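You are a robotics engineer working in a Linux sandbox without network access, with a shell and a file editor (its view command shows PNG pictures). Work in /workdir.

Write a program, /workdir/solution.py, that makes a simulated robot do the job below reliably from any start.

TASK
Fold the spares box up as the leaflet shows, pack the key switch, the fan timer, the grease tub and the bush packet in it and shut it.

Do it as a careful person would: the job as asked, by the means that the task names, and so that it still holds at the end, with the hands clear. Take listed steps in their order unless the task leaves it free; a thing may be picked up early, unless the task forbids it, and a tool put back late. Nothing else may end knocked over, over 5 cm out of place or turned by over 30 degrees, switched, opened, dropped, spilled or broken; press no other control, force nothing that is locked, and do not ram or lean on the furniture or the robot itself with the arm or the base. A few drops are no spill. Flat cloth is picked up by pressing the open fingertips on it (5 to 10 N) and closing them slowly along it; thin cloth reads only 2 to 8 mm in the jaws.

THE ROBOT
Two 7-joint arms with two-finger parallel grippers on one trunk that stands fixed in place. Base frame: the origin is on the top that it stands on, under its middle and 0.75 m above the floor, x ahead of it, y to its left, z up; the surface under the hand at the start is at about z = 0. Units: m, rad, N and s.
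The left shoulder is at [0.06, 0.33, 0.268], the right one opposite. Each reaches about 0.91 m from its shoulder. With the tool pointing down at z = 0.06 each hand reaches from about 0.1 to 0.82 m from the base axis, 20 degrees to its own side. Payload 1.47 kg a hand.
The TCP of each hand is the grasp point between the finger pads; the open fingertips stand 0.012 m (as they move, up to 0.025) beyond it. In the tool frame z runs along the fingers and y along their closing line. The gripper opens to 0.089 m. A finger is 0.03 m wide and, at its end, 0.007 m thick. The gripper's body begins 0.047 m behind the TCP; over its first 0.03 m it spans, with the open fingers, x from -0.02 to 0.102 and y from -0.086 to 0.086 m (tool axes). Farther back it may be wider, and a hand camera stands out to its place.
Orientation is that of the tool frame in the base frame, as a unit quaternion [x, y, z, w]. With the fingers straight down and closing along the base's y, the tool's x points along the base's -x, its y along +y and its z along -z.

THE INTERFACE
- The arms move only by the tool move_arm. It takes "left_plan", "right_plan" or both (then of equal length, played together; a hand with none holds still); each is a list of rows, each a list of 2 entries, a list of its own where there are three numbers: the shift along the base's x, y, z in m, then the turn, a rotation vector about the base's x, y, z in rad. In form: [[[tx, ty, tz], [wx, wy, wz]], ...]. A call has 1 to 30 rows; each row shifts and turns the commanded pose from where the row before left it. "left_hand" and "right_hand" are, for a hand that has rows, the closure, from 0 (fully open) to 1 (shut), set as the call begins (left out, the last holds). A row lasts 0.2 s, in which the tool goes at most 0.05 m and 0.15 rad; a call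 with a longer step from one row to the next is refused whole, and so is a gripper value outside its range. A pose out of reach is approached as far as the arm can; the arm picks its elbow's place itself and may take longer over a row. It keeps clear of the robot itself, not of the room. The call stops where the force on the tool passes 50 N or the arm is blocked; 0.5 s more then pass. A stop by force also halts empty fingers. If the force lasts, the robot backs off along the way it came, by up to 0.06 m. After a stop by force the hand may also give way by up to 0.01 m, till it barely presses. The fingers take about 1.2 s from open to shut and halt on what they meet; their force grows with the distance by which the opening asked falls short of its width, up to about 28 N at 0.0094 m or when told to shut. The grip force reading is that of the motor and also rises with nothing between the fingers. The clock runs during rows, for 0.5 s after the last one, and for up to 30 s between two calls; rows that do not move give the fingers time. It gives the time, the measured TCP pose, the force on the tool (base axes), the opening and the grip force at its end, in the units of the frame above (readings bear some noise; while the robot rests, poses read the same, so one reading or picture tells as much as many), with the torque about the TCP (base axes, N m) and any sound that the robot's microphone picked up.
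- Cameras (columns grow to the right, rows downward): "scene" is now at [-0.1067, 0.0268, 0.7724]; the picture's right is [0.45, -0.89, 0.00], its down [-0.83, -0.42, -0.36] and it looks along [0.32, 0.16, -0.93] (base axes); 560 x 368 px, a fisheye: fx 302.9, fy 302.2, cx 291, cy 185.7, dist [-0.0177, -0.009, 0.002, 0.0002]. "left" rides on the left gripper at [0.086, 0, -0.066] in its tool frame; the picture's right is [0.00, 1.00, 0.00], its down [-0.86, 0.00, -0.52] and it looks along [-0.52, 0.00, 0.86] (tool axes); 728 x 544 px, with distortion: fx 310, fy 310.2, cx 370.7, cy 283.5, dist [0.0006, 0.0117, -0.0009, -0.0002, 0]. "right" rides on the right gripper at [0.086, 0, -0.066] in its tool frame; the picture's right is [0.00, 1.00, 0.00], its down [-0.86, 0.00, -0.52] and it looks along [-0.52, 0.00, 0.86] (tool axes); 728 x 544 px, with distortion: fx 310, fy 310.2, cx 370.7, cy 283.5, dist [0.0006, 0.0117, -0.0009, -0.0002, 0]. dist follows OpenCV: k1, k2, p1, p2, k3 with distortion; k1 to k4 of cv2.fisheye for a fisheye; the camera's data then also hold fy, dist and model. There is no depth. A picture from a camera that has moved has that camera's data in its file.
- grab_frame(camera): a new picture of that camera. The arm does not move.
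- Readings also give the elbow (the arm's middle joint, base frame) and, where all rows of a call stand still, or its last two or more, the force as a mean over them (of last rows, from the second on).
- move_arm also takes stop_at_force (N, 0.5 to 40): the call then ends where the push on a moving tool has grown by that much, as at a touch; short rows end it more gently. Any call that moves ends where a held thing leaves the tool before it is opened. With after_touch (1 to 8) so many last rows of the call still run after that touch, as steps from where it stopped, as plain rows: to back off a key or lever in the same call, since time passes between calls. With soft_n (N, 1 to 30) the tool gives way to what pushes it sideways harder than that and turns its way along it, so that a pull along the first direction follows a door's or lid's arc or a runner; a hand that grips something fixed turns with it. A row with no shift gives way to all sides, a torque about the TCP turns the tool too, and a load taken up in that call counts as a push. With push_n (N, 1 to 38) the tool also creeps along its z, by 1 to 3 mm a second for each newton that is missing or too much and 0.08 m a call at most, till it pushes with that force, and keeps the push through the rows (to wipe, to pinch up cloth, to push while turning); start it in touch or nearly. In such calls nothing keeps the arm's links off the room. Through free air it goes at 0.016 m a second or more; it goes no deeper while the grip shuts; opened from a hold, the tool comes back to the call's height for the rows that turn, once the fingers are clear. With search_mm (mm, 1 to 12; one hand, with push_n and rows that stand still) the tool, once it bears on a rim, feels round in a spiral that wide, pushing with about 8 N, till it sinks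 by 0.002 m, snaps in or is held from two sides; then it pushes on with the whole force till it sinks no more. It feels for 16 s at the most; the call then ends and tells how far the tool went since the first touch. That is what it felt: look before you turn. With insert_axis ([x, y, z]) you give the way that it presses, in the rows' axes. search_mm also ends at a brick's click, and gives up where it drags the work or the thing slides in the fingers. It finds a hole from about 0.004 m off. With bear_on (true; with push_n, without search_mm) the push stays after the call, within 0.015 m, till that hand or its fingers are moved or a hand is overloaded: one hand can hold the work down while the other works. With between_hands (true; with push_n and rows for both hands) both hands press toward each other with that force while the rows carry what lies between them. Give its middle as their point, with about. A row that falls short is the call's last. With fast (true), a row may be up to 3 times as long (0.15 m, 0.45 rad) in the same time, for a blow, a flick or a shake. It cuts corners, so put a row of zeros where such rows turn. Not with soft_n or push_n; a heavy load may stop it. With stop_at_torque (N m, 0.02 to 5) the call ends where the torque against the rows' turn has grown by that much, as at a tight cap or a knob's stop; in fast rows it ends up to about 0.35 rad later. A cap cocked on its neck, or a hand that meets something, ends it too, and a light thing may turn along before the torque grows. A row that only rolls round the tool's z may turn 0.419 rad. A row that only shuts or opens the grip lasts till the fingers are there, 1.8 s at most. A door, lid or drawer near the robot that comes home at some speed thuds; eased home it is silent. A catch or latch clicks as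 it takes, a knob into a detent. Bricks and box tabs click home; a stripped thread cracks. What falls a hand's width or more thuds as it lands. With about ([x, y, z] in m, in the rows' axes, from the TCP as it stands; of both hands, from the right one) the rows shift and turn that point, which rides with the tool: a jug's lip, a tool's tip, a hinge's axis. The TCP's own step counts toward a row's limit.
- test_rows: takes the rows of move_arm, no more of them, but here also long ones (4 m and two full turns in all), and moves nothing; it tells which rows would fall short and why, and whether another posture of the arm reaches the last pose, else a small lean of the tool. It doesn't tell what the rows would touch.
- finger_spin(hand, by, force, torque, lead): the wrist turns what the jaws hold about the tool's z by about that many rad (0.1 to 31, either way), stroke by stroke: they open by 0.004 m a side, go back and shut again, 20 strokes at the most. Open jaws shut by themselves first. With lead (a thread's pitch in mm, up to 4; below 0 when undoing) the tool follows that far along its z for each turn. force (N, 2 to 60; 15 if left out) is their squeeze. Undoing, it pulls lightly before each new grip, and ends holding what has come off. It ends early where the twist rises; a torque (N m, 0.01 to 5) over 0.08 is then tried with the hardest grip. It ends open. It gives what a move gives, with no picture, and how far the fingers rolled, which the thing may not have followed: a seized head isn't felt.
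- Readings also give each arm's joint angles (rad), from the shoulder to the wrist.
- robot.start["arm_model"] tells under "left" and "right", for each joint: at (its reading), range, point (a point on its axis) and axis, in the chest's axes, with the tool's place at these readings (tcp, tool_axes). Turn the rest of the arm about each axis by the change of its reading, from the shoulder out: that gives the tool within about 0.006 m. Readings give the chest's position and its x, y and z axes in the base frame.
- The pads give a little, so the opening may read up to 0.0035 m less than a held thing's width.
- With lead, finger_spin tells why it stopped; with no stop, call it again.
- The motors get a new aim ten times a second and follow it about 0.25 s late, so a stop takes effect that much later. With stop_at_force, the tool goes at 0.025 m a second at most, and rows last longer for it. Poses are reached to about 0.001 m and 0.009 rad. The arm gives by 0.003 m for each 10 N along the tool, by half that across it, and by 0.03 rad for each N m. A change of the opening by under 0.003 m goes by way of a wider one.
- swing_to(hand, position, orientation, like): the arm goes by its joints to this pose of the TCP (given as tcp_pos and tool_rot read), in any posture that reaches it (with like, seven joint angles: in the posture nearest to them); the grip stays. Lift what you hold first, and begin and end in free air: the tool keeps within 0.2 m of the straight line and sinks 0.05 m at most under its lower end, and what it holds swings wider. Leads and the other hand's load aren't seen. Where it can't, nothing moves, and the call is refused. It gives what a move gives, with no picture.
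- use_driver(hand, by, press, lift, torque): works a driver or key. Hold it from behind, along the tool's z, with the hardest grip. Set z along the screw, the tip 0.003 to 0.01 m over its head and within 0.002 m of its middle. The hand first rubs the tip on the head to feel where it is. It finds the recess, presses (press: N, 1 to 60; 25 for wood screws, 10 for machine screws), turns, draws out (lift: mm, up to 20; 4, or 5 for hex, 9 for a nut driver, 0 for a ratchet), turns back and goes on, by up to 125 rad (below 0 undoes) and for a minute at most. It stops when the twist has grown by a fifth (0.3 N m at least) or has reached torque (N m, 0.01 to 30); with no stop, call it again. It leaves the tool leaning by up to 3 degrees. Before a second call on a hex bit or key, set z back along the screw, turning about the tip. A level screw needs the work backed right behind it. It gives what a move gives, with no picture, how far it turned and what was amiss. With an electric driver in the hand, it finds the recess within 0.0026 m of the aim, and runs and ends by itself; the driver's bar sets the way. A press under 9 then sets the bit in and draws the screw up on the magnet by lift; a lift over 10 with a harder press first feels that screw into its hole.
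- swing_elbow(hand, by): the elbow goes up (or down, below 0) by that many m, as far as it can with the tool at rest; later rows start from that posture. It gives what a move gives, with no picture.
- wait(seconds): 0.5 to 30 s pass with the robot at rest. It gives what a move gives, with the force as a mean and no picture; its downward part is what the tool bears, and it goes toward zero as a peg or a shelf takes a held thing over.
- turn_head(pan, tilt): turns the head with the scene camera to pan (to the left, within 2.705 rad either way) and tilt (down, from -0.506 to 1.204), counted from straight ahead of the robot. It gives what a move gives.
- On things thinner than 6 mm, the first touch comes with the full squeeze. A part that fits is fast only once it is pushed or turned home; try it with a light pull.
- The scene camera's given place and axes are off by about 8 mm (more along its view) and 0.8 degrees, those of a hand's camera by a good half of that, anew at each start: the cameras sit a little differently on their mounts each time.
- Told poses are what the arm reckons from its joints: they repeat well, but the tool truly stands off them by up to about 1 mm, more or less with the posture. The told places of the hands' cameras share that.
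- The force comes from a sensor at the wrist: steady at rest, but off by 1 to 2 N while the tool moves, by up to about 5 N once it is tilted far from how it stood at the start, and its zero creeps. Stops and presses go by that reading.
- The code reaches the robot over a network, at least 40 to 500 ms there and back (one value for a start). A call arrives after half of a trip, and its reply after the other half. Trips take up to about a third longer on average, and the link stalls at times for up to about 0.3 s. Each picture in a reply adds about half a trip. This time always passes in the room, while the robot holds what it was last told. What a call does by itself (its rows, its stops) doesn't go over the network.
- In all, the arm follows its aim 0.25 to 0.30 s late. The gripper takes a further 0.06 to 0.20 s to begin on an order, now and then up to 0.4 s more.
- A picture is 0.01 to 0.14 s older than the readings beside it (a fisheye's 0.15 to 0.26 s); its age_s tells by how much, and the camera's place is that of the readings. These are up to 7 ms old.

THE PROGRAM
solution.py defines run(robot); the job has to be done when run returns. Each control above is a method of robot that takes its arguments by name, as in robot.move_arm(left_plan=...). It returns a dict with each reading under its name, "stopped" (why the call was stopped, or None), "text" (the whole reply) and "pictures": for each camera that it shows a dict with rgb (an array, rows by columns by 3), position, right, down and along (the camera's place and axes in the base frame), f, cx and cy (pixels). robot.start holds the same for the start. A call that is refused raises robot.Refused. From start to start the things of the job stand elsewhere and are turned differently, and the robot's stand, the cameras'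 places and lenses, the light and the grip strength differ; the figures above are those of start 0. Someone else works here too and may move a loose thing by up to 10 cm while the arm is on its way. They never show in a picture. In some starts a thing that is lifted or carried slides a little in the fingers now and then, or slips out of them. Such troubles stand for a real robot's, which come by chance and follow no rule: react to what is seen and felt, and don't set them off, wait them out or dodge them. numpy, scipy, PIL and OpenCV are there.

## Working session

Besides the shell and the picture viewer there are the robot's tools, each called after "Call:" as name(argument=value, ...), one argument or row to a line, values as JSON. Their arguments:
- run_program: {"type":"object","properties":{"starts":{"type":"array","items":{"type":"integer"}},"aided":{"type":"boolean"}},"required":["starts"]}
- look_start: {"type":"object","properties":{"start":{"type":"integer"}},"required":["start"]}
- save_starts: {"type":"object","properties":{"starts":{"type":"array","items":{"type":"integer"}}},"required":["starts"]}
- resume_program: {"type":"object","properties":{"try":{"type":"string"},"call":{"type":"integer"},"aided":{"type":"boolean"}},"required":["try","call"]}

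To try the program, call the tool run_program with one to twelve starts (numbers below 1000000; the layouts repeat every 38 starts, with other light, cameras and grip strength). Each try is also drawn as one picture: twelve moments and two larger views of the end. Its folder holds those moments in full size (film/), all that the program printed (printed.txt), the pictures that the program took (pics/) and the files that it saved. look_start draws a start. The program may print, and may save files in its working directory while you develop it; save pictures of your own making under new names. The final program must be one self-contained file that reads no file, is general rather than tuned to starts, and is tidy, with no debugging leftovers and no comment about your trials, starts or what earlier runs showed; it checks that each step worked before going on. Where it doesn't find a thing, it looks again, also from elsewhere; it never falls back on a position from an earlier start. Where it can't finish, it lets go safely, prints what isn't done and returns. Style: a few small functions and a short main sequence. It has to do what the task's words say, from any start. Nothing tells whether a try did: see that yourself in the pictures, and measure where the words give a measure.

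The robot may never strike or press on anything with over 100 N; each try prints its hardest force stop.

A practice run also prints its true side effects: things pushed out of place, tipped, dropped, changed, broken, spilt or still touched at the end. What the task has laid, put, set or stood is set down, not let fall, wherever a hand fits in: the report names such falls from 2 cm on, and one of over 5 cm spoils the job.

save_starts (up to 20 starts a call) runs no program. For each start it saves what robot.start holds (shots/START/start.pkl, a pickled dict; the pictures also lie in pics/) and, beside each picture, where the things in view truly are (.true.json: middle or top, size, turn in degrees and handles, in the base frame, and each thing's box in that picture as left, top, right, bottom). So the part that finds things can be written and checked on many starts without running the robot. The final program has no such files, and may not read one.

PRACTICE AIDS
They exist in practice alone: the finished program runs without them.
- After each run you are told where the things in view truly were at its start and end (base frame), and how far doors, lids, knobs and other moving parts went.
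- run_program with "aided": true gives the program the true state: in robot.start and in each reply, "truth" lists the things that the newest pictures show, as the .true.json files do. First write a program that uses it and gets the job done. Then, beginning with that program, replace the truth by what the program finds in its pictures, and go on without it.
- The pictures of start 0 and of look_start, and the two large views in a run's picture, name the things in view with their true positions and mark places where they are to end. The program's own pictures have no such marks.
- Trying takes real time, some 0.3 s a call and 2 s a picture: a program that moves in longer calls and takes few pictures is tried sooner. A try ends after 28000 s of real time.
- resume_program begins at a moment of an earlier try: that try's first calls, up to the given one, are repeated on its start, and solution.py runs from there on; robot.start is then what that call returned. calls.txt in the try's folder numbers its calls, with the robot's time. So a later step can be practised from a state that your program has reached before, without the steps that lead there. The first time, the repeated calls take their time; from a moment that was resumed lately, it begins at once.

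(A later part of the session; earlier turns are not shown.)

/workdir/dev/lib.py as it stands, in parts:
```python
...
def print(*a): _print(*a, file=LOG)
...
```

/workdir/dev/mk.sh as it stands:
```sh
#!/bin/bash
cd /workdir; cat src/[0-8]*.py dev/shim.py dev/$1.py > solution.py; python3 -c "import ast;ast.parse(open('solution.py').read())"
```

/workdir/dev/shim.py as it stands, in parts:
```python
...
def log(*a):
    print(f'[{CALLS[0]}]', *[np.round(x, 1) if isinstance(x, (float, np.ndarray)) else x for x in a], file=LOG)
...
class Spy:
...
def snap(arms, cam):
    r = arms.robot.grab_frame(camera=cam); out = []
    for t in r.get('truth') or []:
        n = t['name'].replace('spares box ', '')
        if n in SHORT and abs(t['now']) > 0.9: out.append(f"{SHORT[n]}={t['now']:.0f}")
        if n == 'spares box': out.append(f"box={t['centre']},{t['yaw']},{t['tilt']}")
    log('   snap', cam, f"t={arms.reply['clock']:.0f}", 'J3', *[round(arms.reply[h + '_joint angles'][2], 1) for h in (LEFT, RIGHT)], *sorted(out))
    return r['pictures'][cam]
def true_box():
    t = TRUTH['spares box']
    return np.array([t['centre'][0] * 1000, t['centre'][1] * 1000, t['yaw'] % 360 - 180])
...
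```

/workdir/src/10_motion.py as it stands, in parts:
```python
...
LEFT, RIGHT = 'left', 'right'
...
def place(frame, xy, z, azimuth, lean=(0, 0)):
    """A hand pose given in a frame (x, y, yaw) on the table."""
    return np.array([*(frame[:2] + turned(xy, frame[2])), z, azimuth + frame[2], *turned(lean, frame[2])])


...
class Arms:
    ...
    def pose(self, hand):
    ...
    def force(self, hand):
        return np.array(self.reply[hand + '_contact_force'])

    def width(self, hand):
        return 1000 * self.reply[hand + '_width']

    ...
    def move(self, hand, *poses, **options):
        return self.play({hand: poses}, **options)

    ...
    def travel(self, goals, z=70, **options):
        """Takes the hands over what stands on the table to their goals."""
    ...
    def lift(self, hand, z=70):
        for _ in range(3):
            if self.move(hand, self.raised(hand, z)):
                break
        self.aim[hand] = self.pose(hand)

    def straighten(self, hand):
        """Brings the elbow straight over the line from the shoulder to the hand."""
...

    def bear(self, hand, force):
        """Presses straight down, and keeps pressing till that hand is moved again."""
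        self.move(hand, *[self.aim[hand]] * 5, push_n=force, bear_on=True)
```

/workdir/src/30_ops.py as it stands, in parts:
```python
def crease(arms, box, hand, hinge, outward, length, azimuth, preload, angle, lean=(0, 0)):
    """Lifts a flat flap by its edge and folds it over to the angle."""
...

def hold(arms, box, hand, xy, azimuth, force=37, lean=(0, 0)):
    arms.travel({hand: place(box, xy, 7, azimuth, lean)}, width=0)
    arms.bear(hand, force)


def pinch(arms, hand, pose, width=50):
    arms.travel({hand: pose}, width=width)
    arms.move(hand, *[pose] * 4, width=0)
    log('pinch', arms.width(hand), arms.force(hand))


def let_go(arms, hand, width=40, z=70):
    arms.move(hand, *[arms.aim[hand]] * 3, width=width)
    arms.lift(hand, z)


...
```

Call:
resume_program(
  try="024_start2",
  call=134,
  aided=true,
)

```text
start 2: the program ran to its end; ended at 259 s after 38 calls; force stops 0; side effects: none; picture: runs/027_start2/film.png
truly, at the start (base frame, m): spares box middle [0.274, -0.196, 0.002], turned 178.0 degrees; key switch middle [0.286, 0.229, 0.022], turned -137.0 degrees; spares box inside top [0.274, -0.197, 0.003], turned 178.0 degrees; fan timer middle [0.358, 0.173, 0.024], turned -137.0 degrees; grease tub middle [0.291, 0.105, 0.022], turned -137.0 degrees; bush packet middle [0.218, 0.159, 0.019], turned -47.0 degrees; spares tray middle [0.294, 0.168, 0.007], turned -137.0 degrees; fan vane middle [0.442, -0.05, 0.655], turned 0.0 degrees; spares box inner wall middle [0.28, -0.05, 0.002], turned to 0.0 degrees (shut 90.0, open 0.0); spares box wall top middle [0.279, -0.075, 0.002], turned to -0.0 degrees (shut 90.0, open 0.0); fan vane middle [0.442, -0.12, 0.655], turned 0.0 degrees; spares box front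 wall middle [0.278, -0.101, 0.002], turned to -0.0 degrees (shut 90.0, open 0.0); fan vane middle [0.442, 0.02, 0.655], turned 0.0 degrees; spares box left front ear middle [0.387, -0.104, 0.002], turned to -0.0 degrees (shut 90.0, open 0.0); rim cap middle [0.442, 0.09, 0.645], turned -90.0 degrees; fan vane middle [0.442, -0.19, 0.655], turned 0.0 degrees
truly, at the end (base frame, m): spares box middle [0.298, -0.19, 0.002], turned 179.0 degrees; key switch middle [0.286, 0.229, 0.022], turned -137.0 degrees; spares box inside top [0.298, -0.191, 0.003], turned 179.0 degrees; fan timer middle [0.358, 0.173, 0.024], turned -137.0 degrees; grease tub middle [0.291, 0.105, 0.022], turned -137.0 degrees; bush packet middle [0.218, 0.159, 0.019], turned -47.0 degrees; spares box inner wall middle [0.299, -0.113, 0.05], turned to 53.3 degrees (shut 90.0, open 0.0); spares box wall top middle [0.299, -0.091, 0.04], turned to 56.6 degrees (shut 90.0, open 0.0); spares box right back ear middle [0.234, -0.261, 0.026], turned to 81.3 degrees (shut 90.0, open 0.0); spares box back wall middle [0.297, -0.284, 0.002], turned to 0.2 degrees (shut 90.0, open 0.0); spares box left back ear middle [0.361, -0.262, 0.026], turned to 81.2 degrees (shut 90.0, open 0.0); spares box front wall middle [0.299, -0.104, 0.019], turned to 51.1 degrees (shut 90.0, open 0.0); spares box right front ear middle [0.239, -0.117, 0.027], turned to 82.8 degrees (shut 90.0, open 0.0); spares box left front ear middle [0.359, -0.119, 0.026], turned to 83.2 degrees (shut 90.0, open 0.0); spares box right side middle [0.21, -0.189, 0.024], turned to 84.4 degrees (shut 90.0, open 0.0); spares box left side middle [0.387, -0.191, 0.024], turned to 84.9 degrees (shut 90.0, open 0.0)
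truly, parts that move: spares box inner wall turns from 90 (shut) to 0 (open) degrees: 0 at the start, 0 to 99.4 on the way, 53.3 at the end; spares box wall top turns from 90 (shut) to 0 (open) degrees: -0 at the start, -0 to 97.7 on the way, 56.6 at the end; spares box front wall turns from 90 (shut) to 0 (open) degrees: -0 at the start, -0 to 92.2 on the way, 51.1 at the end; spares box left front ear turns from 90 (shut) to 0 (open) degrees: -0 at the start, -0 to 107 on the way, 83.2 at the end; spares box back wall turns from 90 (shut) to 0 (open) degrees: 0.3 at the start, 0.2 to 0.4 on the way, 0.2 at the end; spares box left back ear turns from 90 (shut) to 0 (open) degrees: 81.3 at the start, 81.2 to 81.3 on the way, 81.2 at the end; spares box right back ear turns from 90 (shut) to 0 (open) degrees: 81.3 at the start, 81.3 to 81.3 on the way, 81.3 at the end; spares box right front ear turns from 90 (shut) to 0 (open) degrees: 103.8 at the start, 82.8 to 104.4 on the way, 82.8 at the end
```

```bash
cd /workdir && cat runs/027_start2/log.txt | cut -c1-170 | sed 's/BEf=.. BEn=.. //; s/J3 [-.0-9]* [-.0-9]* //'
```

```text
[135] roll 47 52 [ 0.  -0.2  5.9] [ 298.7 -147.5   56.6] 0.0 20.2
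[136]    snap left t=230 FEf=104 FEn=104 FW=92 IW=20 Sf=83 Sn=83 WT=60 box=[0.299, -0.19, 0.001],179.0,0
[137] roll 52 42 [-1.4 -0.6 10.6] [ 298.9 -144.3   49.6] 0.0 20.4
[138]    snap left t=231 FEf=96 FEn=95 FW=86 IW=14 Sf=87 Sn=87 WT=79 box=[0.299, -0.19, 0.001],179.0,0
[139] roll 45 49 [0.9 1.  2.5] [ 298.6 -146.5   50. ] 0.0 19.9
[140]    snap left t=232 FEf=97 FEn=97 FW=90 IW=14 Sf=87 Sn=87 WT=76 box=[0.299, -0.19, 0.001],179.0,0
[141] roll 36 49 [-0.1  1.1  2.3] [ 298.4 -154.2   49.9] 0.0 19.8
[142]    snap left t=235 FEf=96 FEn=96 FW=90 IW=14 Sf=87 Sn=87 WT=76 box=[0.299, -0.19, 0.001],179.0,0
[143] jaws 36 49 14 [ 0.  -0.7  2.4] [ 298.3 -148.8   51. ] 14.1 0.2
[144]    snap left t=237 FEf=89 FEn=89 FW=83 IW=15 Sf=87 Sn=87 WT=82 box=[0.299, -0.19, 0.001],179.0,0
[145] jaws 36 49 28 [-0.2 -1.3  2.3] [ 298.2 -141.8   51.1] 28.4 0.7
[146]    snap left t=238 FEf=89 FEn=89 FW=82 IW=14 Sf=87 Sn=87 WT=82 box=[0.299, -0.19, 0.001],179.0,0
[147] jaws 35 49 43 [ 0.5 -1.   2.3] [ 298.7 -134.2   50. ] 42.9 0.5
[148]    snap left t=240 FEf=89 FEn=89 FW=82 IW=14 Sf=87 Sn=87 WT=83 box=[0.299, -0.19, 0.001],179.0,0
[149] jaws 35 40 43 [-1.3  0.8  7.3] [ 298.5 -134.5   43.3] 44.0 3.4
[150]    snap left t=241 FEf=89 FEn=89 FW=84 IW=15 Sf=89 Sn=89 WT=88 box=[0.299, -0.19, 0.001],179.0,0
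[151]   > stopped in row 3 (left hand): the held thing left the tool; the commanded pose is now the measured one
[151] jaws 38 31 38 [ 0.3 -0.5  3.3] [ 298.5 -133.2   35.2] 38.1 1.0
[152]    snap left t=243 FEf=91 FEn=90 FW=88 IW=17 Sf=90 Sn=90 WT=97 box=[0.299, -0.19, 0.001],179.0,0
[153]   > stopped in row 3 (left hand): the held thing left the tool; the commanded pose is now the measured one
[153] jaws 43 24 33 [-0.1  0.   4.2] [ 298.7 -132.5   28.1] 33.2 0.4
[154]    snap left t=244 FEf=90 FEn=90 FW=88 IW=31 Sf=90 Sn=90 WT=97 box=[0.299, -0.19, 0.001],179.0,0
[155] jaws 48 18 28 [-0.2 -1.5  4.6] [ 299.  -129.4   19.4] 28.8 1.3
[156]    snap left t=246 FEf=90 FEn=90 FW=88 IW=48 Sf=90 Sn=90 WT=98 box=[0.299, -0.19, 0.001],179.0,0
[157] jaws 53 14 22 [-0.1 -2.2  3.7] [ 298.5 -127.3   14.7] 22.9 0.8
[158]    snap left t=248 FEf=90 FEn=90 FW=89 IW=60 Sf=90 Sn=90 WT=98 box=[0.299, -0.19, 0.001],179.0,0
[159] pinch 14 [ 0.7 -4.1  1.2] [ 298.6 -126.1   14.7] 20.0 26.1
[160]    snap left t=250 FEf=90 FEn=90 FW=88 IW=74 Sf=90 Sn=90 WT=88 box=[0.299, -0.19, 0.001],179.0,0
[161] pinch 14 [ 0.4 -1.1  4.5] [ 298.5 -125.3   14.9] 18.5 26.9
[162]    snap left t=251 FEf=90 FEn=90 FW=89 IW=82 Sf=89 Sn=89 WT=83 box=[0.299, -0.19, 0.001],179.0,0
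[163] pinch 8 [-3.5  5.7 18.8] [ 298.6 -124.6   14.8] 16.5 25.5
[164]    snap left t=253 FEf=90 FEn=90 FW=90 IW=92 Sf=88 Sn=88 WT=76 box=[0.299, -0.19, 0.001],179.0,0
[165] pinch 2 [-6.6 11.7 30.6] [ 298.7 -124.3   14.7] 14.7 26.6
[166]    snap left t=255 FEf=90 FEn=90 FW=90 IW=99 Sf=88 Sn=88 WT=71 box=[0.299, -0.19, 0.001],179.0,0
[167] open [ 0.   0.3 -0.4] [ 298.4 -123.     7.8] 35.6 0.1
[168]    snap left t=256 FEf=89 FEn=89 FW=88 IW=86 Sf=88 Sn=88 WT=71 box=[0.299, -0.19, 0.001],179.0,0
[171]    snap right t=259 FEf=83 FEn=83 FW=51 IW=53 Sf=85 Sn=84 WT=57 box=[0.298, -0.19, 0.002],179.0,0
[172]    snap left t=259 FEf=83 FEn=83 FW=51 IW=53 Sf=85 Sn=84 WT=57 box=[0.298, -0.19, 0.002],179.0,0
```

```bash
cd /workdir && cat > dev/e9.py <<'E'

def run(robot):
    arms = Arms(Spy(robot, 156)); A = np.array
    box = A([298, -190.5, -0.5]); hand = LEFT
    def at(y, z, az=90): return place(box, (0, y), z, az)
    def tell(*a): log(*a, arms.force(hand), arms.pose(hand)[:3], arms.width(hand), arms.reply['left_grip_force']); snap(arms, LEFT)
    arms.aim[LEFT] = at(62, 18.7, 0)
    arms.move(hand, at(61, 12, 0), at(60, 6, 0), step=4); tell('down')
    for k in range(3):
        arms.move(hand, *[at(67, 6, 0)] * 3, width=0); tell('pinch')
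    for w in (5, 8.5, 12):
        arms.move(hand, *[at(68, 6, 0)] * 4, width=w); tell('ease', w)
    arms.move(hand, *[at(68, 6, 0)] * 4, width=36); tell('open')
    arms.lift(LEFT, 90)
    arms.lift(RIGHT); snap(arms, RIGHT); snap(arms, LEFT)
E
bash dev/mk.sh e9
```

```text
(no output)
```

Call:
resume_program(
  try="027_start2",
  call=156,
  aided=true,
)

```text
start 2: the program ran to its end; ended at 263 s after 20 calls; force stops 0; side effects: none; picture: runs/028_start2/film.png
truly, at the start (base frame, m): spares box middle [0.274, -0.196, 0.002], turned 178.0 degrees; key switch middle [0.286, 0.229, 0.022], turned -137.0 degrees; spares box inside top [0.274, -0.197, 0.003], turned 178.0 degrees; fan timer middle [0.358, 0.173, 0.024], turned -137.0 degrees; grease tub middle [0.291, 0.105, 0.022], turned -137.0 degrees; bush packet middle [0.218, 0.159, 0.019], turned -47.0 degrees; spares tray middle [0.294, 0.168, 0.007], turned -137.0 degrees; fan vane middle [0.442, -0.05, 0.655], turned 0.0 degrees; spares box inner wall middle [0.28, -0.05, 0.002], turned to 0.0 degrees (shut 90.0, open 0.0); spares box wall top middle [0.279, -0.075, 0.002], turned to -0.0 degrees (shut 90.0, open 0.0); fan vane middle [0.442, -0.12, 0.655], turned 0.0 degrees; spares box front wall middle [0.278, -0.101, 0.002], turned to -0.0 degrees (shut 90.0, open 0.0); fan vane middle [0.442, 0.02, 0.655], turned 0.0 degrees; spares box left front ear middle [0.387, -0.104, 0.002], turned to -0.0 degrees (shut 90.0, open 0.0); rim cap middle [0.442, 0.09, 0.645], turned -90.0 degrees; fan vane middle [0.442, -0.19, 0.655], turned 0.0 degrees
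truly, at the end (base frame, m): spares box middle [0.299, -0.189, 0.002], turned 179.0 degrees; key switch middle [0.286, 0.229, 0.022], turned -137.0 degrees; spares box inside top [0.298, -0.19, 0.003], turned 179.0 degrees; fan timer middle [0.358, 0.173, 0.024], turned -137.0 degrees; grease tub middle [0.291, 0.105, 0.022], turned -137.0 degrees; bush packet middle [0.218, 0.159, 0.019], turned -47.0 degrees; spares box wall top middle [0.299, -0.12, 0.047], turned to 78.1 degrees (shut 90.0, open 0.0); spares box right back ear middle [0.236, -0.26, 0.025], turned to 81.3 degrees (shut 90.0, open 0.0); spares box back wall middle [0.297, -0.283, 0.002], turned to 0.3 degrees (shut 90.0, open 0.0); spares box inner wall middle [0.299, -0.124, 0.026], turned to 100.8 degrees (shut 90.0, open 0.0); spares box left back ear middle [0.36, -0.261, 0.025], turned to 81.2 degrees (shut 90.0, open 0.0); spares box front wall middle [0.299, -0.117, 0.024], turned to 89.5 degrees (shut 90.0, open 0.0); spares box left front ear middle [0.358, -0.121, 0.025], turned to 89.6 degrees (shut 90.0, open 0.0); spares box right side middle [0.211, -0.188, 0.024], turned to 88.6 degrees (shut 90.0, open 0.0); spares box left side middle [0.386, -0.19, 0.024], turned to 88.6 degrees (shut 90.0, open 0.0); spares box lid middle [0.297, -0.372, 0.002], turned to -0.3 degrees (shut 90.0, open 0.0)
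truly, parts that move: spares box inner wall turns from 90 (shut) to 0 (open) degrees: 0 at the start, 0 to 107.9 on the way, 100.8 at the end; spares box wall top turns from 90 (shut) to 0 (open) degrees: -0 at the start, -0 to 97.7 on the way, 78.1 at the end; spares box front wall turns from 90 (shut) to 0 (open) degrees: -0 at the start, -0 to 92.2 on the way, 89.5 at the end; spares box left front ear turns from 90 (shut) to 0 (open) degrees: -0 at the start, -0 to 107 on the way, 89.6 at the end; spares box back wall turns from 90 (shut) to 0 (open) degrees: 0.3 at the start, 0.3 to 0.6 on the way, 0.3 at the end; spares box left back ear turns from 90 (shut) to 0 (open) degrees: 81.3 at the start, 81.2 to 81.3 on the way, 81.2 at the end; spares box right back ear turns from 90 (shut) to 0 (open) degrees: 81.3 at the start, 81.3 to 81.3 on the way, 81.3 at the end; spares box right front ear turns from 90 (shut) to 0 (open) degrees: 103.8 at the start, 88.7 to 104.4 on the way, 89.6 at the end
```

```bash
cd /workdir && cat runs/028_start2/log.txt | cut -c1-170 | sed 's/BEf=.. BEn=.. //; s/J3 [-.0-9]* [-.0-9]* //'
```

```text
[157] down [ 0.2 -1.8  1.5] [ 298.2 -130.6    4.1] 28.8 1.3
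[158]    snap left t=248 FEf=90 FEn=90 FW=88 IW=56 Sf=90 Sn=90 WT=97 box=[0.299, -0.19, 0.001],179.0,0
[159] pinch [-2.6  2.5  4.8] [ 297.8 -122.7    5.4] 14.7 20.6
[160]    snap left t=250 FEf=90 FEn=90 FW=90 IW=104 Sf=88 Sn=88 WT=70 box=[0.299, -0.189, 0.001],179.0,0
[161] pinch [-2.7  6.1  6.6] [ 297.9 -120.2    4.9] 9.2 21.6
[162]    snap left t=251 FEf=90 FEn=90 FW=90 IW=108 Sf=88 Sn=88 WT=72 box=[0.299, -0.189, 0.001],179.0,0
[163] pinch [-3.  6.  6.] [ 297.9 -120.2    4.8] 9.2 21.5
[164]    snap left t=252 FEf=90 FEn=90 FW=90 IW=107 Sf=88 Sn=88 WT=73 box=[0.299, -0.189, 0.001],179.0,0
[165] ease 5 [-3.   3.7  4.8] [ 298.  -120.3    4.8] 9.2 10.7
[166]    snap left t=254 FEf=90 FEn=90 FW=90 IW=107 Sf=88 Sn=88 WT=74 box=[0.299, -0.189, 0.001],179.0,0
[167] ease 8.5 [-0.1  0.7 -0.2] [ 298.1 -120.1    4.7] 9.2 12.8
[168]    snap left t=256 FEf=90 FEn=90 FW=90 IW=103 Sf=89 Sn=89 WT=78 box=[0.299, -0.189, 0.001],179.0,0
[169] ease 12 [ 0.   0.3 -0.2] [ 298.1 -120.1    4.8] 11.7 0.0
[170]    snap left t=258 FEf=90 FEn=90 FW=90 IW=101 Sf=89 Sn=89 WT=78 box=[0.299, -0.189, 0.001],179.0,0
[171] open [ 0.1  0.3 -0.1] [ 298.1 -120.1    4.8] 35.6 0.0
[172]    snap left t=260 FEf=90 FEn=90 FW=90 IW=101 Sf=89 Sn=89 WT=78 box=[0.299, -0.189, 0.001],179.0,0
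[175]    snap right t=262 FEf=90 FW=90 IW=101 Sf=89 Sn=89 WT=78 box=[0.299, -0.189, 0.002],179.0,0
[176]    snap left t=262 FEf=90 FW=90 IW=101 Sf=89 Sn=89 WT=78 box=[0.299, -0.189, 0.002],179.0,0
```

```bash
cd /workdir
cat > dev/e9.py <<'E'

def carry(arms, box, goal, hand=LEFT):
    pinch(arms, hand, place(box, (0, 68), 20, 0), 40)
    arms.move(hand, place(goal, (0, 68), 20, 0), step=15)
    let_go(arms, hand)
    snap(arms, hand)

def run(robot):
    arms = Arms(Spy(robot, 176)); A = np.array
    box = A([299, -189, -1.]); hand = LEFT
    arms.travel({LEFT: place(box, (0, 66), 56, 90)}, width=0)
    for z in (44, 36, 28, 28):
        arms.move(hand, place(box, (0, 66), z, 90), step=4); log('seat', arms.force(hand), arms.pose(hand)); snap(arms, LEFT)
    arms.lift(LEFT); snap(arms, LEFT)
    carry(arms, box, A([305, -65, 0.])); box = true_box()
    hold(arms, box, RIGHT, (-40, -220), -45)
    crease(arms, box, LEFT, A([82, -165]), 0, 36, -180, 9.5, 152)
    arms.lift(LEFT); snap(arms, LEFT); arms.lift(RIGHT)
    arms.travel({LEFT: place(box, (60, 0), 70, 0), RIGHT: place(box, (0, -260), 70, -90)}); snap(arms, LEFT); box = true_box()
    hold(arms, box, LEFT, (20, -165), 70, lean=(8, 22))
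    crease(arms, box, RIGHT, A([-25, -248]), -90, 36.5, -90, 11.5, 140)
    arms.lift(RIGHT); snap(arms, RIGHT); arms.lift(LEFT); snap(arms, LEFT); box = true_box()
    carry(arms, box, A([365, -65, 0.])); box = true_box()
    arms.travel({LEFT: place(box, (60, -100), 70, 70, (15, 5)), RIGHT: place(box, (-130, -200), 70, 90)})
    arms.travel({RIGHT: place(box, (-130, -170), 70, 180)})
    hold(arms, box, LEFT, (35, -150), 70, lean=(15, 3))
    crease(arms, box, RIGHT, A([-82, -165]), 180, 36, 180, 9.5, 152)
    arms.lift(RIGHT); snap(arms, RIGHT); arms.lift(LEFT); snap(arms, LEFT)
E
bash dev/mk.sh e9; python3 dev/dry.py 2 335 -65 0 2>&1 | grep -v "j7L': -5" | tail -20
```

```text
call 33 {'arms': -7, 'hands': -7} [ 407. -230.   39.] [ 295. -285.   31.] ['run:301', 'crease:185']
call 34 {'arms': -7, 'hands': -7} [ 407. -230.   39.] [ 295. -285.   31.] ['run:301', 'crease:185']
call 35 {'arms': -7, 'hands': -7} [ 407. -230.   39.] [ 295. -285.   31.] ['run:301', 'crease:185']
call 36 {'arms': -7, 'hands': -7} [ 407. -230.   39.] [ 295. -285.   31.] ['run:301', 'crease:185']
call 38 {'arms': -7, 'hands': -7} [ 450. -230.   60.] [ 295. -285.   31.] ['run:301', 'crease:187']
call 39 {'arms': 19} [ 450. -230.   94.] [ 295. -285.   31.] ['run:302', 'lift:123']
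call 41 {'arms': 19} [ 450. -230.   94.] [ 295. -285.   94.] ['run:302', 'lift:123']
call 42 {'arms': 12} [395. -65.  94.] [ 335. -325.   94.] ['run:303', 'travel:115']
call 73 {'j4R': -5} [ 401. -163.   93.] [ 205. -265.   94.] ['run:308', 'travel:115']
call 74 {'j4R': -5} [ 401. -163.   93.] [ 205. -265.   94.] ['run:308', 'travel:117']
call 75 {'j4R': -5} [ 401. -163.   93.] [ 205. -235.   94.] ['run:309', 'travel:115']
call 80 {'j4R': -9} [ 376. -214.   30.] [ 195. -230.   31.] ['run:311', 'crease:157']
call 81 {'j4R': -9} [ 376. -214.   30.] [ 195. -230.   31.] ['run:311', 'crease:157']
call 82 {'j4R': -9} [ 376. -214.   30.] [ 195. -230.   24.] ['run:311', 'crease:158']
call 83 {'j4R': -9} [ 376. -214.   30.] [ 195. -230.   25.] ['run:311', 'crease:161']
call 84 {'j4R': -8} [ 376. -214.   30.] [ 203. -230.   25.] ['run:311', 'crease:162']
call 85 {'j4R': -7} [ 376. -214.   30.] [ 207. -230.   22.] ['run:311', 'crease:165']
call 86 {'j4R': -6} [ 376. -214.   30.] [ 227. -230.   49.] ['run:311', 'crease:171']
call 93 {'j4R': -3} [ 376. -214.   30.] [ 220. -230.   60.] ['run:311', 'crease:187']
calls 97 clock 152.39999999999995
```

```bash
cd /workdir && sed -i 's/hold(arms, box, RIGHT, (-40, -220), -45)/hold(arms, box, RIGHT, (-35, -215), -45, lean=(-10, -12))/' dev/e9.py && bash dev/mk.sh e9; python3 dev/dry.py 2 335 -65 0 2>&1 | grep -v "j7L': -5" | grep -v j4R | tail -20
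```

```text
call 4 {'arms': -36} [ 300. -123.   68.] [316. -56. 342.] ['run:297', 'move:94']
call 6 {'arms': -30} [ 300. -123.   60.] [316. -56. 342.] ['run:297', 'move:94']
call 8 {'arms': -25} [ 300. -123.   52.] [316. -56. 342.] ['run:297', 'move:94']
call 10 {'arms': -21} [ 300. -123.   52.] [316. -56. 342.] ['run:297', 'move:94']
call 12 {'arms': -36} [ 300. -123.   94.] [316. -56. 342.] ['run:298', 'lift:123']
call 14 {'arms': -38} [ 300. -121.   44.] [316. -56. 342.] ['run:299', 'carry:287']
call 15 {'arms': -15} [ 300. -121.   44.] [316. -56. 342.] ['run:299', 'carry:287']
call 16 {'arms': -15} [ 300. -121.   44.] [316. -56. 342.] ['run:299', 'carry:287']
call 17 {'arms': -18} [305.   3.  44.] [316. -56. 342.] ['run:299', 'carry:288']
call 18 {'arms': -18} [305.   3.  44.] [316. -56. 342.] ['run:299', 'carry:289']
call 19 {'arms': -44} [305.   3.  94.] [316. -56. 342.] ['run:299', 'carry:289']
call 21 {'arms': -7} [305.   3.  94.] [ 296. -285.   93.] ['run:300', 'hold:194']
call 32 {'arms': 12} [ 407. -230.   39.] [ 296. -285.   30.] ['run:301', 'crease:178']
call 33 {'arms': 12} [ 407. -230.   39.] [ 296. -285.   30.] ['run:301', 'crease:185']
call 34 {'arms': 12} [ 407. -230.   39.] [ 296. -285.   30.] ['run:301', 'crease:185']
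call 35 {'arms': 12} [ 407. -230.   39.] [ 296. -285.   30.] ['run:301', 'crease:185']
call 36 {'arms': 12} [ 407. -230.   39.] [ 296. -285.   30.] ['run:301', 'crease:185']
call 38 {'arms': 12} [ 450. -230.   60.] [ 296. -285.   30.] ['run:301', 'crease:187']
call 42 {'arms': 21} [395. -65.  94.] [ 335. -325.   94.] ['run:303', 'travel:115']
calls 97 clock 152.39999999999995
```

Call:
resume_program(
  try="028_start2",
  call=176,
  aided=true,
)

```text
start 2: the program crashed; ended at 293 s after 22 calls; force stops 0; side effects: none; picture: runs/029_start2/film.png
truly, at the start (base frame, m): spares box middle [0.274, -0.196, 0.002], turned 178.0 degrees; key switch middle [0.286, 0.229, 0.022], turned -137.0 degrees; spares box inside top [0.274, -0.197, 0.003], turned 178.0 degrees; fan timer middle [0.358, 0.173, 0.024], turned -137.0 degrees; grease tub middle [0.291, 0.105, 0.022], turned -137.0 degrees; bush packet middle [0.218, 0.159, 0.019], turned -47.0 degrees; spares tray middle [0.294, 0.168, 0.007], turned -137.0 degrees; fan vane middle [0.442, -0.05, 0.655], turned 0.0 degrees; spares box inner wall middle [0.28, -0.05, 0.002], turned to 0.0 degrees (shut 90.0, open 0.0); spares box wall top middle [0.279, -0.075, 0.002], turned to -0.0 degrees (shut 90.0, open 0.0); fan vane middle [0.442, -0.12, 0.655], turned 0.0 degrees; spares box front wall middle [0.278, -0.101, 0.002], turned to -0.0 degrees (shut 90.0, open 0.0); fan vane middle [0.442, 0.02, 0.655], turned 0.0 degrees; spares box left front ear middle [0.387, -0.104, 0.002], turned to -0.0 degrees (shut 90.0, open 0.0); rim cap middle [0.442, 0.09, 0.645], turned -90.0 degrees; fan vane middle [0.442, -0.19, 0.655], turned 0.0 degrees
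truly, at the end (base frame, m): spares box middle [0.304, -0.065, 0.002], turned 180.0 degrees; key switch middle [0.286, 0.229, 0.022], turned -137.0 degrees; spares box inside top [0.304, -0.066, 0.003], turned 180.0 degrees; fan timer middle [0.358, 0.173, 0.024], turned -137.0 degrees; grease tub middle [0.291, 0.105, 0.022], turned -137.0 degrees; bush packet middle [0.218, 0.159, 0.019], turned -47.0 degrees; spares box wall top middle [0.304, 0.004, 0.047], turned to 89.2 degrees (shut 90.0, open 0.0); spares box inner wall middle [0.304, 0.0, 0.024], turned to 89.9 degrees (shut 90.0, open 0.0); spares box front wall middle [0.304, 0.007, 0.024], turned to 89.3 degrees (shut 90.0, open 0.0); spares box left front ear middle [0.362, 0.004, 0.024], turned to 89.6 degrees (shut 90.0, open 0.0); spares box right front ear middle [0.246, 0.004, 0.024], turned to 89.6 degrees (shut 90.0, open 0.0); spares box lid middle [0.304, -0.248, 0.002], turned to 0.0 degrees (shut 90.0, open 0.0); spares box lid flap middle [0.304, -0.332, 0.002], turned to -0.0 degrees (shut 90.0, open 0.0); spares box right lid wing middle [0.205, -0.251, 0.002], turned to 0.1 degrees (shut 90.0, open 0.0); spares box left side middle [0.39, -0.065, 0.024], turned to 89.4 degrees (shut 90.0, open 0.0); spares box right side middle [0.217, -0.065, 0.024], turned to 89.4 degrees (shut 90.0, open 0.0)
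truly, parts that move: spares box inner wall turns from 90 (shut) to 0 (open) degrees: 0 at the start, 0 to 107.9 on the way, 89.9 at the end; spares box wall top turns from 90 (shut) to 0 (open) degrees: -0 at the start, -0 to 97.7 on the way, 89.2 at the end; spares box front wall turns from 90 (shut) to 0 (open) degrees: -0 at the start, -0 to 90.8 on the way, 89.3 at the end; spares box left front ear turns from 90 (shut) to 0 (open) degrees: -0 at the start, -0 to 90.8 on the way, 89.6 at the end; spares box back wall turns from 90 (shut) to 0 (open) degrees: 0.3 at the start, -0.1 to 0.6 on the way, -0 at the end; spares box left back ear turns from 90 (shut) to 0 (open) degrees: 81.3 at the start, 81.2 to 81.3 on the way, 81.2 at the end; spares box right back ear turns from 90 (shut) to 0 (open) degrees: 81.3 at the start, 81.3 to 81.3 on the way, 81.3 at the end; spares box right side turns from 90 (shut) to 0 (open) degrees: 90.2 at the start, 88.2 to 90.2 on the way, 89.4 at the end
Traceback (most recent call last):
  File "solution.py", line 300, in run
    hold(arms, box, RIGHT, (-35, -215), -45, lean=(-10, -12))
    ~~~~^^^^^^^^^^^^^^^^^^^^^^^^^^^^^^^^^^^^^^^^^^^^^^^^^^^^^
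  File "solution.py", line 194, in hold
    arms.travel({hand: place(box, xy, 7, azimuth, lean)}, width=0)
    ~~~~~~~~~~~^^^^^^^^^^^^^^^^^^^^^^^^^^^^^^^^^^^^^^^^^^^^^^^^^^^
  File "solution.py", line 119, in travel
    raise Unfinished('a hand did not get to its place')
<run_path>.Unfinished: a hand did not get to its place
```

```bash
cd /workdir && cat runs/029_start2/log.txt | cut -c1-170 | sed 's/BEf=.. BEn=.. //; s/J3 [-.0-9]* [-.0-9]* //'
```

```text
[179]   > heard: click, click
[179] seat [-1.9  1.9  8.4] [ 299.8 -124.5   49.1   88.9    0.1    0.2]
[180]    snap left t=269 FEf=91 FW=90 IW=98 Sf=89 Sn=89 WT=81 box=[0.299, -0.189, 0.002],179.0,0
[181] seat [-4.6  5.4 20.9] [ 300.1 -125.9   48.3   88.9    0.1    0.4]
[182]    snap left t=271 FEf=91 FW=91 IW=92 Sf=89 Sn=89 WT=87 box=[0.299, -0.189, 0.002],179.0,0
[183] seat [-8.8 13.  37.7] [ 300.3 -126.1   47.8   88.9    0.1    0.2]
[184]    snap left t=272 FEf=91 FW=91 IW=89 Sf=89 Sn=89 WT=90 box=[0.299, -0.189, 0.002],179.0,0
[185] seat [-8.6 12.7 37.4] [ 300.3 -126.3   47.8   88.9    0.1    0.2]
[186]    snap left t=273 FEf=91 FW=91 IW=88 Sf=89 Sn=89 WT=90 box=[0.299, -0.19, 0.002],179.0,0
[188]    snap left t=274 FEf=90 FW=89 IW=88 Sf=89 Sn=89 WT=91 box=[0.299, -0.189, 0.002],179.0,0
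[191] pinch 9.7 [-0.2  0.3 -0.3]
[195]    snap left t=288 FEf=90 FW=89 IW=90 Sf=89 Sn=89 WT=89 box=[0.304, -0.065, 0.002],180.0,0
[196]   > right hand out of reach, approached as far as the arm can: row 8 (row 8: joint 2, 4 at its end (1 is at the shoulder); short by 0.029 m and 0.0 rad)
[197]   > right hand out of reach, approached as far as the arm can: row 3 (row 3: joint 2, 4 at its end (1 is at the shoulder); short by 0.028 m and 0.0 rad)
[198]   > right hand out of reach, approached as far as the arm can: row 3 (row 3: joint 2, 4 at its end (1 is at the shoulder); short by 0.029 m and 0.0 rad)
```

```bash
cd /workdir && python3 - <<'E'
s=open('dev/e9.py').read()
a=s.index('    arms = Arms'); b=s.index('    hold(arms, box, RIGHT')
s=s[:a]+'''    arms = Arms(Spy(robot, 195)); A = np.array
    box = A([304, -65, 0.])
    arms.travel({RIGHT: A([300, -280, 120, -45, 0, 0.])}); arms.straighten(RIGHT); arms.straighten(LEFT)
'''+s[b:].replace("(-35, -215), -45, lean=(-10, -12)","(-30, -220), -45, lean=(0, -18)")
open('dev/e9.py','w').write(s)
E
bash dev/mk.sh e9; python3 dev/dry.py 2 305 -65 0 2>&1 | grep -v "j7L': -5" | head -20
```

```text
call 16 {'arms': 22} [ 376. -230.   39.] [ 274. -292.   30.] ['run:297', 'crease:178']
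call 17 {'arms': 22} [ 376. -230.   39.] [ 274. -292.   30.] ['run:297', 'crease:185']
call 18 {'arms': 22} [ 376. -230.   39.] [ 274. -292.   30.] ['run:297', 'crease:185']
call 19 {'arms': 22} [ 376. -230.   39.] [ 274. -292.   30.] ['run:297', 'crease:185']
call 20 {'arms': 22} [ 376. -230.   39.] [ 274. -292.   30.] ['run:297', 'crease:185']
call 22 {'arms': 22} [ 419. -230.   60.] [ 274. -292.   30.] ['run:297', 'crease:187']
call 26 {'arms': 22} [364. -65.  94.] [ 304. -325.   94.] ['run:299', 'travel:115']
call 57 {'ownR': 25, 'j4R': -9} [ 371. -163.   93.] [ 175. -265.   94.] ['run:304', 'travel:115']
call 58 {'ownR': 25, 'j4R': -9} [ 371. -163.   93.] [ 175. -265.   94.] ['run:304', 'travel:117']
call 59 {'ownR': 21, 'j4R': -9} [ 371. -163.   93.] [ 175. -235.   94.] ['run:305', 'travel:115']
call 60 {'ownR': 21, 'j4R': -6} [ 371. -163.   93.] [ 175. -235.   94.] ['run:305', 'travel:117']
call 61 {'ownR': 21, 'j4R': -6} [ 346. -214.   30.] [ 175. -235.   94.] ['run:306', 'hold:194']
call 62 {'ownR': 21, 'j4R': -6} [ 346. -214.   30.] [ 175. -235.   94.] ['run:306', 'hold:194']
call 63 {'ownR': 21, 'j4R': -6} [ 346. -214.   30.] [ 175. -235.   94.] ['run:306', 'hold:195']
call 64 {'ownR': 21, 'j4R': -14} [ 346. -214.   30.] [ 165. -230.   31.] ['run:307', 'crease:157']
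call 65 {'ownR': 22, 'j4R': -14} [ 346. -214.   30.] [ 165. -230.   31.] ['run:307', 'crease:157']
call 66 {'ownR': 22, 'j4R': -14} [ 346. -214.   30.] [ 165. -230.   24.] ['run:307', 'crease:158']
call 67 {'ownR': 23, 'j4R': -14} [ 346. -214.   30.] [ 165. -230.   25.] ['run:307', 'crease:161']
call 68 {'ownR': 23, 'j4R': -14} [ 346. -214.   30.] [ 173. -230.   25.] ['run:307', 'crease:162']
call 69 {'ownR': 25, 'j4R': -13} [ 346. -214.   30.] [ 177. -230.   22.] ['run:307', 'crease:165']
```

Call:
resume_program(
  try="029_start2",
  call=195,
  aided=true,
)

```text
start 2: the program crashed; ended at 332 s after 24 calls; force stops 1, the hardest at 60 N; side effects: spares box lid is still touched; picture: runs/030_start2/film.png
truly, at the start (base frame, m): spares box middle [0.274, -0.196, 0.002], turned 178.0 degrees; key switch middle [0.286, 0.229, 0.022], turned -137.0 degrees; spares box inside top [0.274, -0.197, 0.003], turned 178.0 degrees; fan timer middle [0.358, 0.173, 0.024], turned -137.0 degrees; grease tub middle [0.291, 0.105, 0.022], turned -137.0 degrees; bush packet middle [0.218, 0.159, 0.019], turned -47.0 degrees; spares tray middle [0.294, 0.168, 0.007], turned -137.0 degrees; fan vane middle [0.442, -0.05, 0.655], turned 0.0 degrees; spares box inner wall middle [0.28, -0.05, 0.002], turned to 0.0 degrees (shut 90.0, open 0.0); spares box wall top middle [0.279, -0.075, 0.002], turned to -0.0 degrees (shut 90.0, open 0.0); fan vane middle [0.442, -0.12, 0.655], turned 0.0 degrees; spares box front wall middle [0.278, -0.101, 0.002], turned to -0.0 degrees (shut 90.0, open 0.0); fan vane middle [0.442, 0.02, 0.655], turned 0.0 degrees; spares box left front ear middle [0.387, -0.104, 0.002], turned to -0.0 degrees (shut 90.0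, open 0.0); rim cap middle [0.442, 0.09, 0.645], turned -90.0 degrees; fan vane middle [0.442, -0.19, 0.655], turned 0.0 degrees
truly, at the end (base frame, m): spares box middle [0.29, -0.062, 0.002], turned -179.0 degrees; key switch middle [0.286, 0.229, 0.022], turned -137.0 degrees; spares box inside top [0.29, -0.064, 0.003], turned -179.0 degrees; fan timer middle [0.358, 0.173, 0.024], turned -137.0 degrees; grease tub middle [0.291, 0.105, 0.022], turned -137.0 degrees; bush packet middle [0.218, 0.159, 0.019], turned -47.0 degrees; spares box left lid wing middle [0.393, -0.246, 0.002], turned to 1.3 degrees (shut 90.0, open 0.0); spares box lid flap middle [0.296, -0.33, 0.002], turned to 0.4 degrees (shut 90.0, open 0.0); spares box lid middle [0.294, -0.245, 0.002], turned to 0.0 degrees (shut 90.0, open 0.0); spares box right lid wing middle [0.195, -0.251, 0.002], turned to 0.3 degrees (shut 90.0, open 0.0); spares box left back ear middle [0.353, -0.133, 0.024], turned to 81.2 degrees (shut 90.0, open 0.0); spares box back wall middle [0.292, -0.156, 0.002], turned to -0.0 degrees (shut 90.0, open 0.0); spares box right back ear middle [0.23, -0.136, 0.024], turned to 81.2 degrees (shut 90.0, open 0.0); box leaflet middle [0.583, -0.294, 0.133], turned -92.0 degrees; spares box left side middle [0.377, -0.06, 0.024], turned to 89.3 degrees (shut 90.0, open 0.0); spares box right side middle [0.203, -0.064, 0.024], turned to 89.3 degrees (shut 90.0, open 0.0)
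truly, parts that move: spares box inner wall turns from 90 (shut) to 0 (open) degrees: 0 at the start, 0 to 100.8 on the way, 89.9 at the end; spares box wall top turns from 90 (shut) to 0 (open) degrees: -0 at the start, -0 to 90.8 on the way, 89.2 at the end; spares box front wall turns from 90 (shut) to 0 (open) degrees: -0 at the start, -0 to 90.8 on the way, 89.3 at the end; spares box left front ear turns from 90 (shut) to 0 (open) degrees: -0 at the start, -0 to 90.8 on the way, 89.6 at the end; spares box right back ear turns from 90 (shut) to 0 (open) degrees: 81.3 at the start, 81.2 to 81.3 on the way, 81.2 at the end; spares box back wall turns from 90 (shut) to 0 (open) degrees: 0.3 at the start, -0.1 to 0.3 on the way, -0 at the end; spares box left back ear turns from 90 (shut) to 0 (open) degrees: 81.2 at the start, 81.2 to 81.2 on the way, 81.2 at the end; spares box right side turns from 90 (shut) to 0 (open) degrees: 88.6 at the start, 88.6 to 89.4 on the way, 89.3 at the end
Traceback (most recent call last):
  File "solution.py", line 297, in run
    crease(arms, box, LEFT, A([82, -165]), 0, 36, -180, 9.5, 152)
    ~~~~~~^^^^^^^^^^^^^^^^^^^^^^^^^^^^^^^^^^^^^^^^^^^^^^^^^^^^^^^
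  File "solution.py", line 176, in crease
    raise Unfinished('a flap could not be lifted')
<run_path>.Unfinished: a flap could not be lifted
```

```bash
cd /workdir && cat runs/030_start2/log.txt | cut -c1-170 | sed 's/BEf=.. BEn=.. //; s/FE.=.. //g; s/Sf=.. Sn=.. //'
```

```text
[202]   > stopped in row 4 (right hand): the force on the tool passed its limit at 60 N (the readings are from after the stop); the commanded pose is now the measured one
[208] edge 0.4 3.3 2.5 11.0
[209] lifted [-0.1  0.2 -0.3]
```

```bash
cd /workdir && python3 - <<'E'
import json
for run,calls in (('030',range(199,206)),('024',range(115,120)),('023',range(12,17)),('023',range(36,42))):
  for l in open(f'/workdir/runs/{run}_start2/raw.txt'):
    r=json.loads(l)
    if r['call'] in calls: print(run,r['call'],r['name'],r['opts'], r['clock'], 'R',r['right_tcp_pos'], r['right_contact_force'],'L',r['left_tcp_pos'], r['left_contact_force'], r['stopped'])
E
```

```text
030 199 swing_to {'hand': 'left', 'position': [0.3047, 0.0033, 0.0939], 'orientation': [1.0, 0.0, 0.001, -0.001], 'like': [0.9277675700390253, 0, 0, 2.7, 0, 0.8, 0.9277675700390253]} 294.3 R [0.3, -0.2796, 0.1437] [0.2, -0.1, 0.0] L [0.3047, 0.0033, 0.0939] [-0.2, 0.1, -0.2] None
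030 200 move_arm {'right_hand': 1.0} 296.2 R [0.2737, -0.2935, 0.0304] [0.0, 0.1, 1.2] L [0.3046, 0.0032, 0.094] [-0.1, 0.2, -0.3] None
030 201 move_arm {} 297.0 R [0.2742, -0.2922, 0.0299] [-0.2, -1.0, 2.9] L [0.3046, 0.0032, 0.0939] [-0.2, 0.2, -0.4] None
030 202 move_arm {'push_n': 37, 'bear_on': True} 298.3 R [0.2773, -0.2906, 0.0295] [-1.7, 0.3, 5.5] L [0.3048, 0.0033, 0.0939] [-0.1, 0.1, -0.5] stopped in row 4 (right hand): the force on the tool passed its limit at 60 N (the readings are from after the stop); the commanded pose is now the measured one
030 203 move_arm {'left_hand': 1.0} 304.8 R [0.2777, -0.2904, 0.0295] [-0.7, 1.3, 4.9] L [0.4456, -0.2296, 0.0315] [-0.1, 0.2, 0.0] None
030 204 move_arm {} 305.7 R [0.2777, -0.2904, 0.0295] [-0.6, 1.5, 5.0] L [0.444, -0.2295, 0.0306] [0.0, 0.3, -0.5] None
030 205 move_arm {'stop_at_force': 2.0} 307.3 R [0.2777, -0.2904, 0.0299] [-0.1, 0.5, 2.1] L [0.4439, -0.2295, 0.0244] [0.0, 0.2, 0.4] stopped in row 5 (left hand): the force on the tool changed by as much as was asked; the commanded pose now lies on the row's line, as far along as the tool got
024 115 move_arm {'right_hand': 1.0} 204.6 R [0.2954, -0.2578, 0.0295] [0.3, 0.3, 0.1] L [0.299, -0.0442, 0.1746] [0.0, 0.3, -0.1] None
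024 116 move_arm {} 205.5 R [0.2971, -0.258, 0.029] [0.4, 0.3, 0.0] L [0.299, -0.0442, 0.1746] [0.0, 0.3, -0.1] None
024 117 move_arm {'push_n': 28, 'bear_on': True} 207.1 R [0.2975, -0.2557, 0.0256] [-3.3, -7.9, 25.5] L [0.299, -0.0441, 0.1747] [-0.1, 0.3, -0.2] None
024 118 move_arm {'left_hand': 1.0} 209.0 R [0.2977, -0.2553, 0.0255] [-2.2, -6.3, 24.8] L [0.3011, -0.0038, 0.0305] [-0.2, 0.4, -0.5] None
024 119 move_arm {} 209.9 R [0.2978, -0.2552, 0.0255] [-2.7, -6.3, 26.5] L [0.2996, -0.0032, 0.0312] [-0.1, 0.4, -0.2] None
023 12 move_arm {'right_hand': 1.0} 21.4 R [0.2456, -0.2363, 0.0313] [0.0, 0.1, 0.1] L [0.3294, 0.1297, 0.2239] [-0.1, 0.2, 0.0] None
023 13 move_arm {} 22.3 R [0.2461, -0.2349, 0.0312] [0.0, -0.1, 0.1] L [0.3295, 0.1297, 0.2238] [-0.1, 0.0, 0.0] None
023 14 move_arm {'push_n': 37, 'bear_on': True} 24.0 R [0.2471, -0.2336, 0.0268] [-11.2, -6.4, 34.7] L [0.3295, 0.1298, 0.2238] [0.0, 0.1, 0.1] None
023 15 move_arm {'left_hand': 1.0} 28.2 R [0.2476, -0.2333, 0.0268] [-10.2, -6.2, 36.6] L [0.4468, -0.1528, 0.0311] [-0.1, 0.0, -0.3] None
023 16 move_arm {} 29.1 R [0.2476, -0.2333, 0.0268] [-10.2, -6.1, 36.5] L [0.4471, -0.1529, 0.0316] [-0.1, 0.1, 0.0] None
023 36 move_arm {} 66.7 R [0.1435, -0.157, 0.094] [0.0, -0.1, -0.1] L [0.3809, -0.1228, 0.0928] [-0.2, 0.1, 0.0] None
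023 37 move_arm {'left_hand': 1.0} 68.3 R [0.1434, -0.157, 0.094] [0.0, 0.0, 0.1] L [0.3367, -0.139, 0.0295] [-0.3, 0.1, 0.1] None
023 38 move_arm {} 69.2 R [0.1434, -0.1569, 0.094] [-0.1, 0.0, 0.0] L [0.336, -0.1377, 0.0307] [-0.2, 0.0, -0.2] None
023 39 move_arm {'push_n': 37, 'bear_on': True} 70.9 R [0.1434, -0.157, 0.0941] [-0.1, -0.2, 0.1] L [0.3358, -0.14, 0.0275] [-5.3, 14.5, 39.2] None
023 40 move_arm {'right_hand': 1.0} 72.4 R [0.1424, -0.1469, 0.0315] [0.0, 0.4, -0.3] L [0.3358, -0.1402, 0.0275] [-3.5, 13.9, 38.7] None
023 41 move_arm {} 73.2 R [0.1403, -0.146, 0.0309] [-0.1, 0.4, -0.2] L [0.3358, -0.1404, 0.0275] [-3.3, 13.6, 38.7] None
```

```bash
cd /workdir && python3 - <<'E'
s=open('src/10_motion.py').read()
a=s.index('    def bear')
s=s[:a]+'''    def bear(self, hand, force):
        """Presses down without shoving sideways, and keeps pressing till that hand is moved again."""
        for share in (0.3, 0.55, 0.8, 1):
            eased = self.aim[hand].copy()
            eased[:2] += 0.4 * self.force(hand)[:2]
            if not self.move(hand, *[eased] * 3, push_n=share * force, bear_on=True):
                return False
            log('bear', self.force(hand), self.pose(hand))
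        return True
'''
open('src/10_motion.py','w').write(s)
s=open('src/30_ops.py').read()
s=s.replace("def hold(arms, box, hand, xy, azimuth, force=37, lean=(0, 0)):\n    arms.travel({hand: place(box, xy, 7, azimuth, lean)}, width=0)","def hold(arms, box, hand, xy, azimuth, force=34, lean=(0, 0)):\n    arms.travel({hand: place(box, xy, 6 + np.hypot(*lean) / 4, azimuth, lean)}, width=0)")
open('src/30_ops.py','w').write(s)
E
bash dev/mk.sh e9
```

```text
(no output)
```

Call:
resume_program(
  try="029_start2",
  call=195,
  aided=true,
)

```text
start 2: the program ran to its end; ended at 436 s after 89 calls; force stops 0; side effects: none; picture: runs/031_start2/film.png
truly, at the start (base frame, m): spares box middle [0.274, -0.196, 0.002], turned 178.0 degrees; key switch middle [0.286, 0.229, 0.022], turned -137.0 degrees; spares box inside top [0.274, -0.197, 0.003], turned 178.0 degrees; fan timer middle [0.358, 0.173, 0.024], turned -137.0 degrees; grease tub middle [0.291, 0.105, 0.022], turned -137.0 degrees; bush packet middle [0.218, 0.159, 0.019], turned -47.0 degrees; spares tray middle [0.294, 0.168, 0.007], turned -137.0 degrees; fan vane middle [0.442, -0.05, 0.655], turned 0.0 degrees; spares box inner wall middle [0.28, -0.05, 0.002], turned to 0.0 degrees (shut 90.0, open 0.0); spares box wall top middle [0.279, -0.075, 0.002], turned to -0.0 degrees (shut 90.0, open 0.0); fan vane middle [0.442, -0.12, 0.655], turned 0.0 degrees; spares box front wall middle [0.278, -0.101, 0.002], turned to -0.0 degrees (shut 90.0, open 0.0); fan vane middle [0.442, 0.02, 0.655], turned 0.0 degrees; spares box left front ear middle [0.387, -0.104, 0.002], turned to -0.0 degrees (shut 90.0, open 0.0); rim cap middle [0.442, 0.09, 0.645], turned -90.0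 degrees; fan vane middle [0.442, -0.19, 0.655], turned 0.0 degrees
truly, at the end (base frame, m): spares box middle [0.365, -0.066, 0.002], turned -180.0 degrees; key switch middle [0.286, 0.229, 0.022], turned -137.0 degrees; spares box inside top [0.365, -0.068, 0.003], turned -180.0 degrees; fan timer middle [0.358, 0.173, 0.024], turned -137.0 degrees; grease tub middle [0.291, 0.105, 0.022], turned -137.0 degrees; bush packet middle [0.218, 0.159, 0.019], turned -47.0 degrees; spares box left lid wing middle [0.448, -0.252, 0.018], turned to 88.6 degrees (shut 90.0, open 0.0); spares box lid middle [0.366, -0.249, 0.002], turned to 0.1 degrees (shut 90.0, open 0.0); spares box right lid wing middle [0.283, -0.252, 0.018], turned to 87.7 degrees (shut 90.0, open 0.0); spares box back wall middle [0.366, -0.16, 0.002], turned to -0.1 degrees (shut 90.0, open 0.0); spares box left back ear middle [0.427, -0.138, 0.024], turned to 81.1 degrees (shut 90.0, open 0.0); spares box lid flap middle [0.366, -0.318, 0.02], turned to 81.7 degrees (shut 90.0, open 0.0); spares box right back ear middle [0.304, -0.138, 0.024], turned to 81.2 degrees (shut 90.0, open 0.0); spares box left side middle [0.452, -0.066, 0.024], turned to 89.2 degrees (shut 90.0, open 0.0); spares box right side middle [0.279, -0.066, 0.024], turned to 89.2 degrees (shut 90.0, open 0.0); box leaflet middle [0.583, -0.294, 0.133], turned -92.0 degrees
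truly, parts that move: spares box inner wall turns from 90 (shut) to 0 (open) degrees: 0 at the start, 0 to 91.4 on the way, 90.9 at the end; spares box wall top turns from 90 (shut) to 0 (open) degrees: -0 at the start, -0 to 89.2 on the way, 88.2 at the end; spares box front wall turns from 90 (shut) to 0 (open) degrees: -0 at the start, -0 to 89.3 on the way, 89.3 at the end; spares box left front ear turns from 90 (shut) to 0 (open) degrees: -0 at the start, -0 to 89.6 on the way, 89.6 at the end; spares box lid turns from 90 (shut) to 0 (open) degrees: 0 at the start, 0 to 0.3 on the way, 0.1 at the end; spares box right front ear turns from 90 (shut) to 0 (open) degrees: 89.6 at the start, 89.6 to 89.6 on the way, 89.6 at the end; spares box lid flap turns from 90 (shut) to 0 (open) degrees: -0 at the start, -0 to 141.1 on the way, 81.7 at the end; spares box right lid wing turns from 90 (shut) to 0 (open) degrees: 0.1 at the start, 0.1 to 149.2 on the way, 87.7 at the end
```

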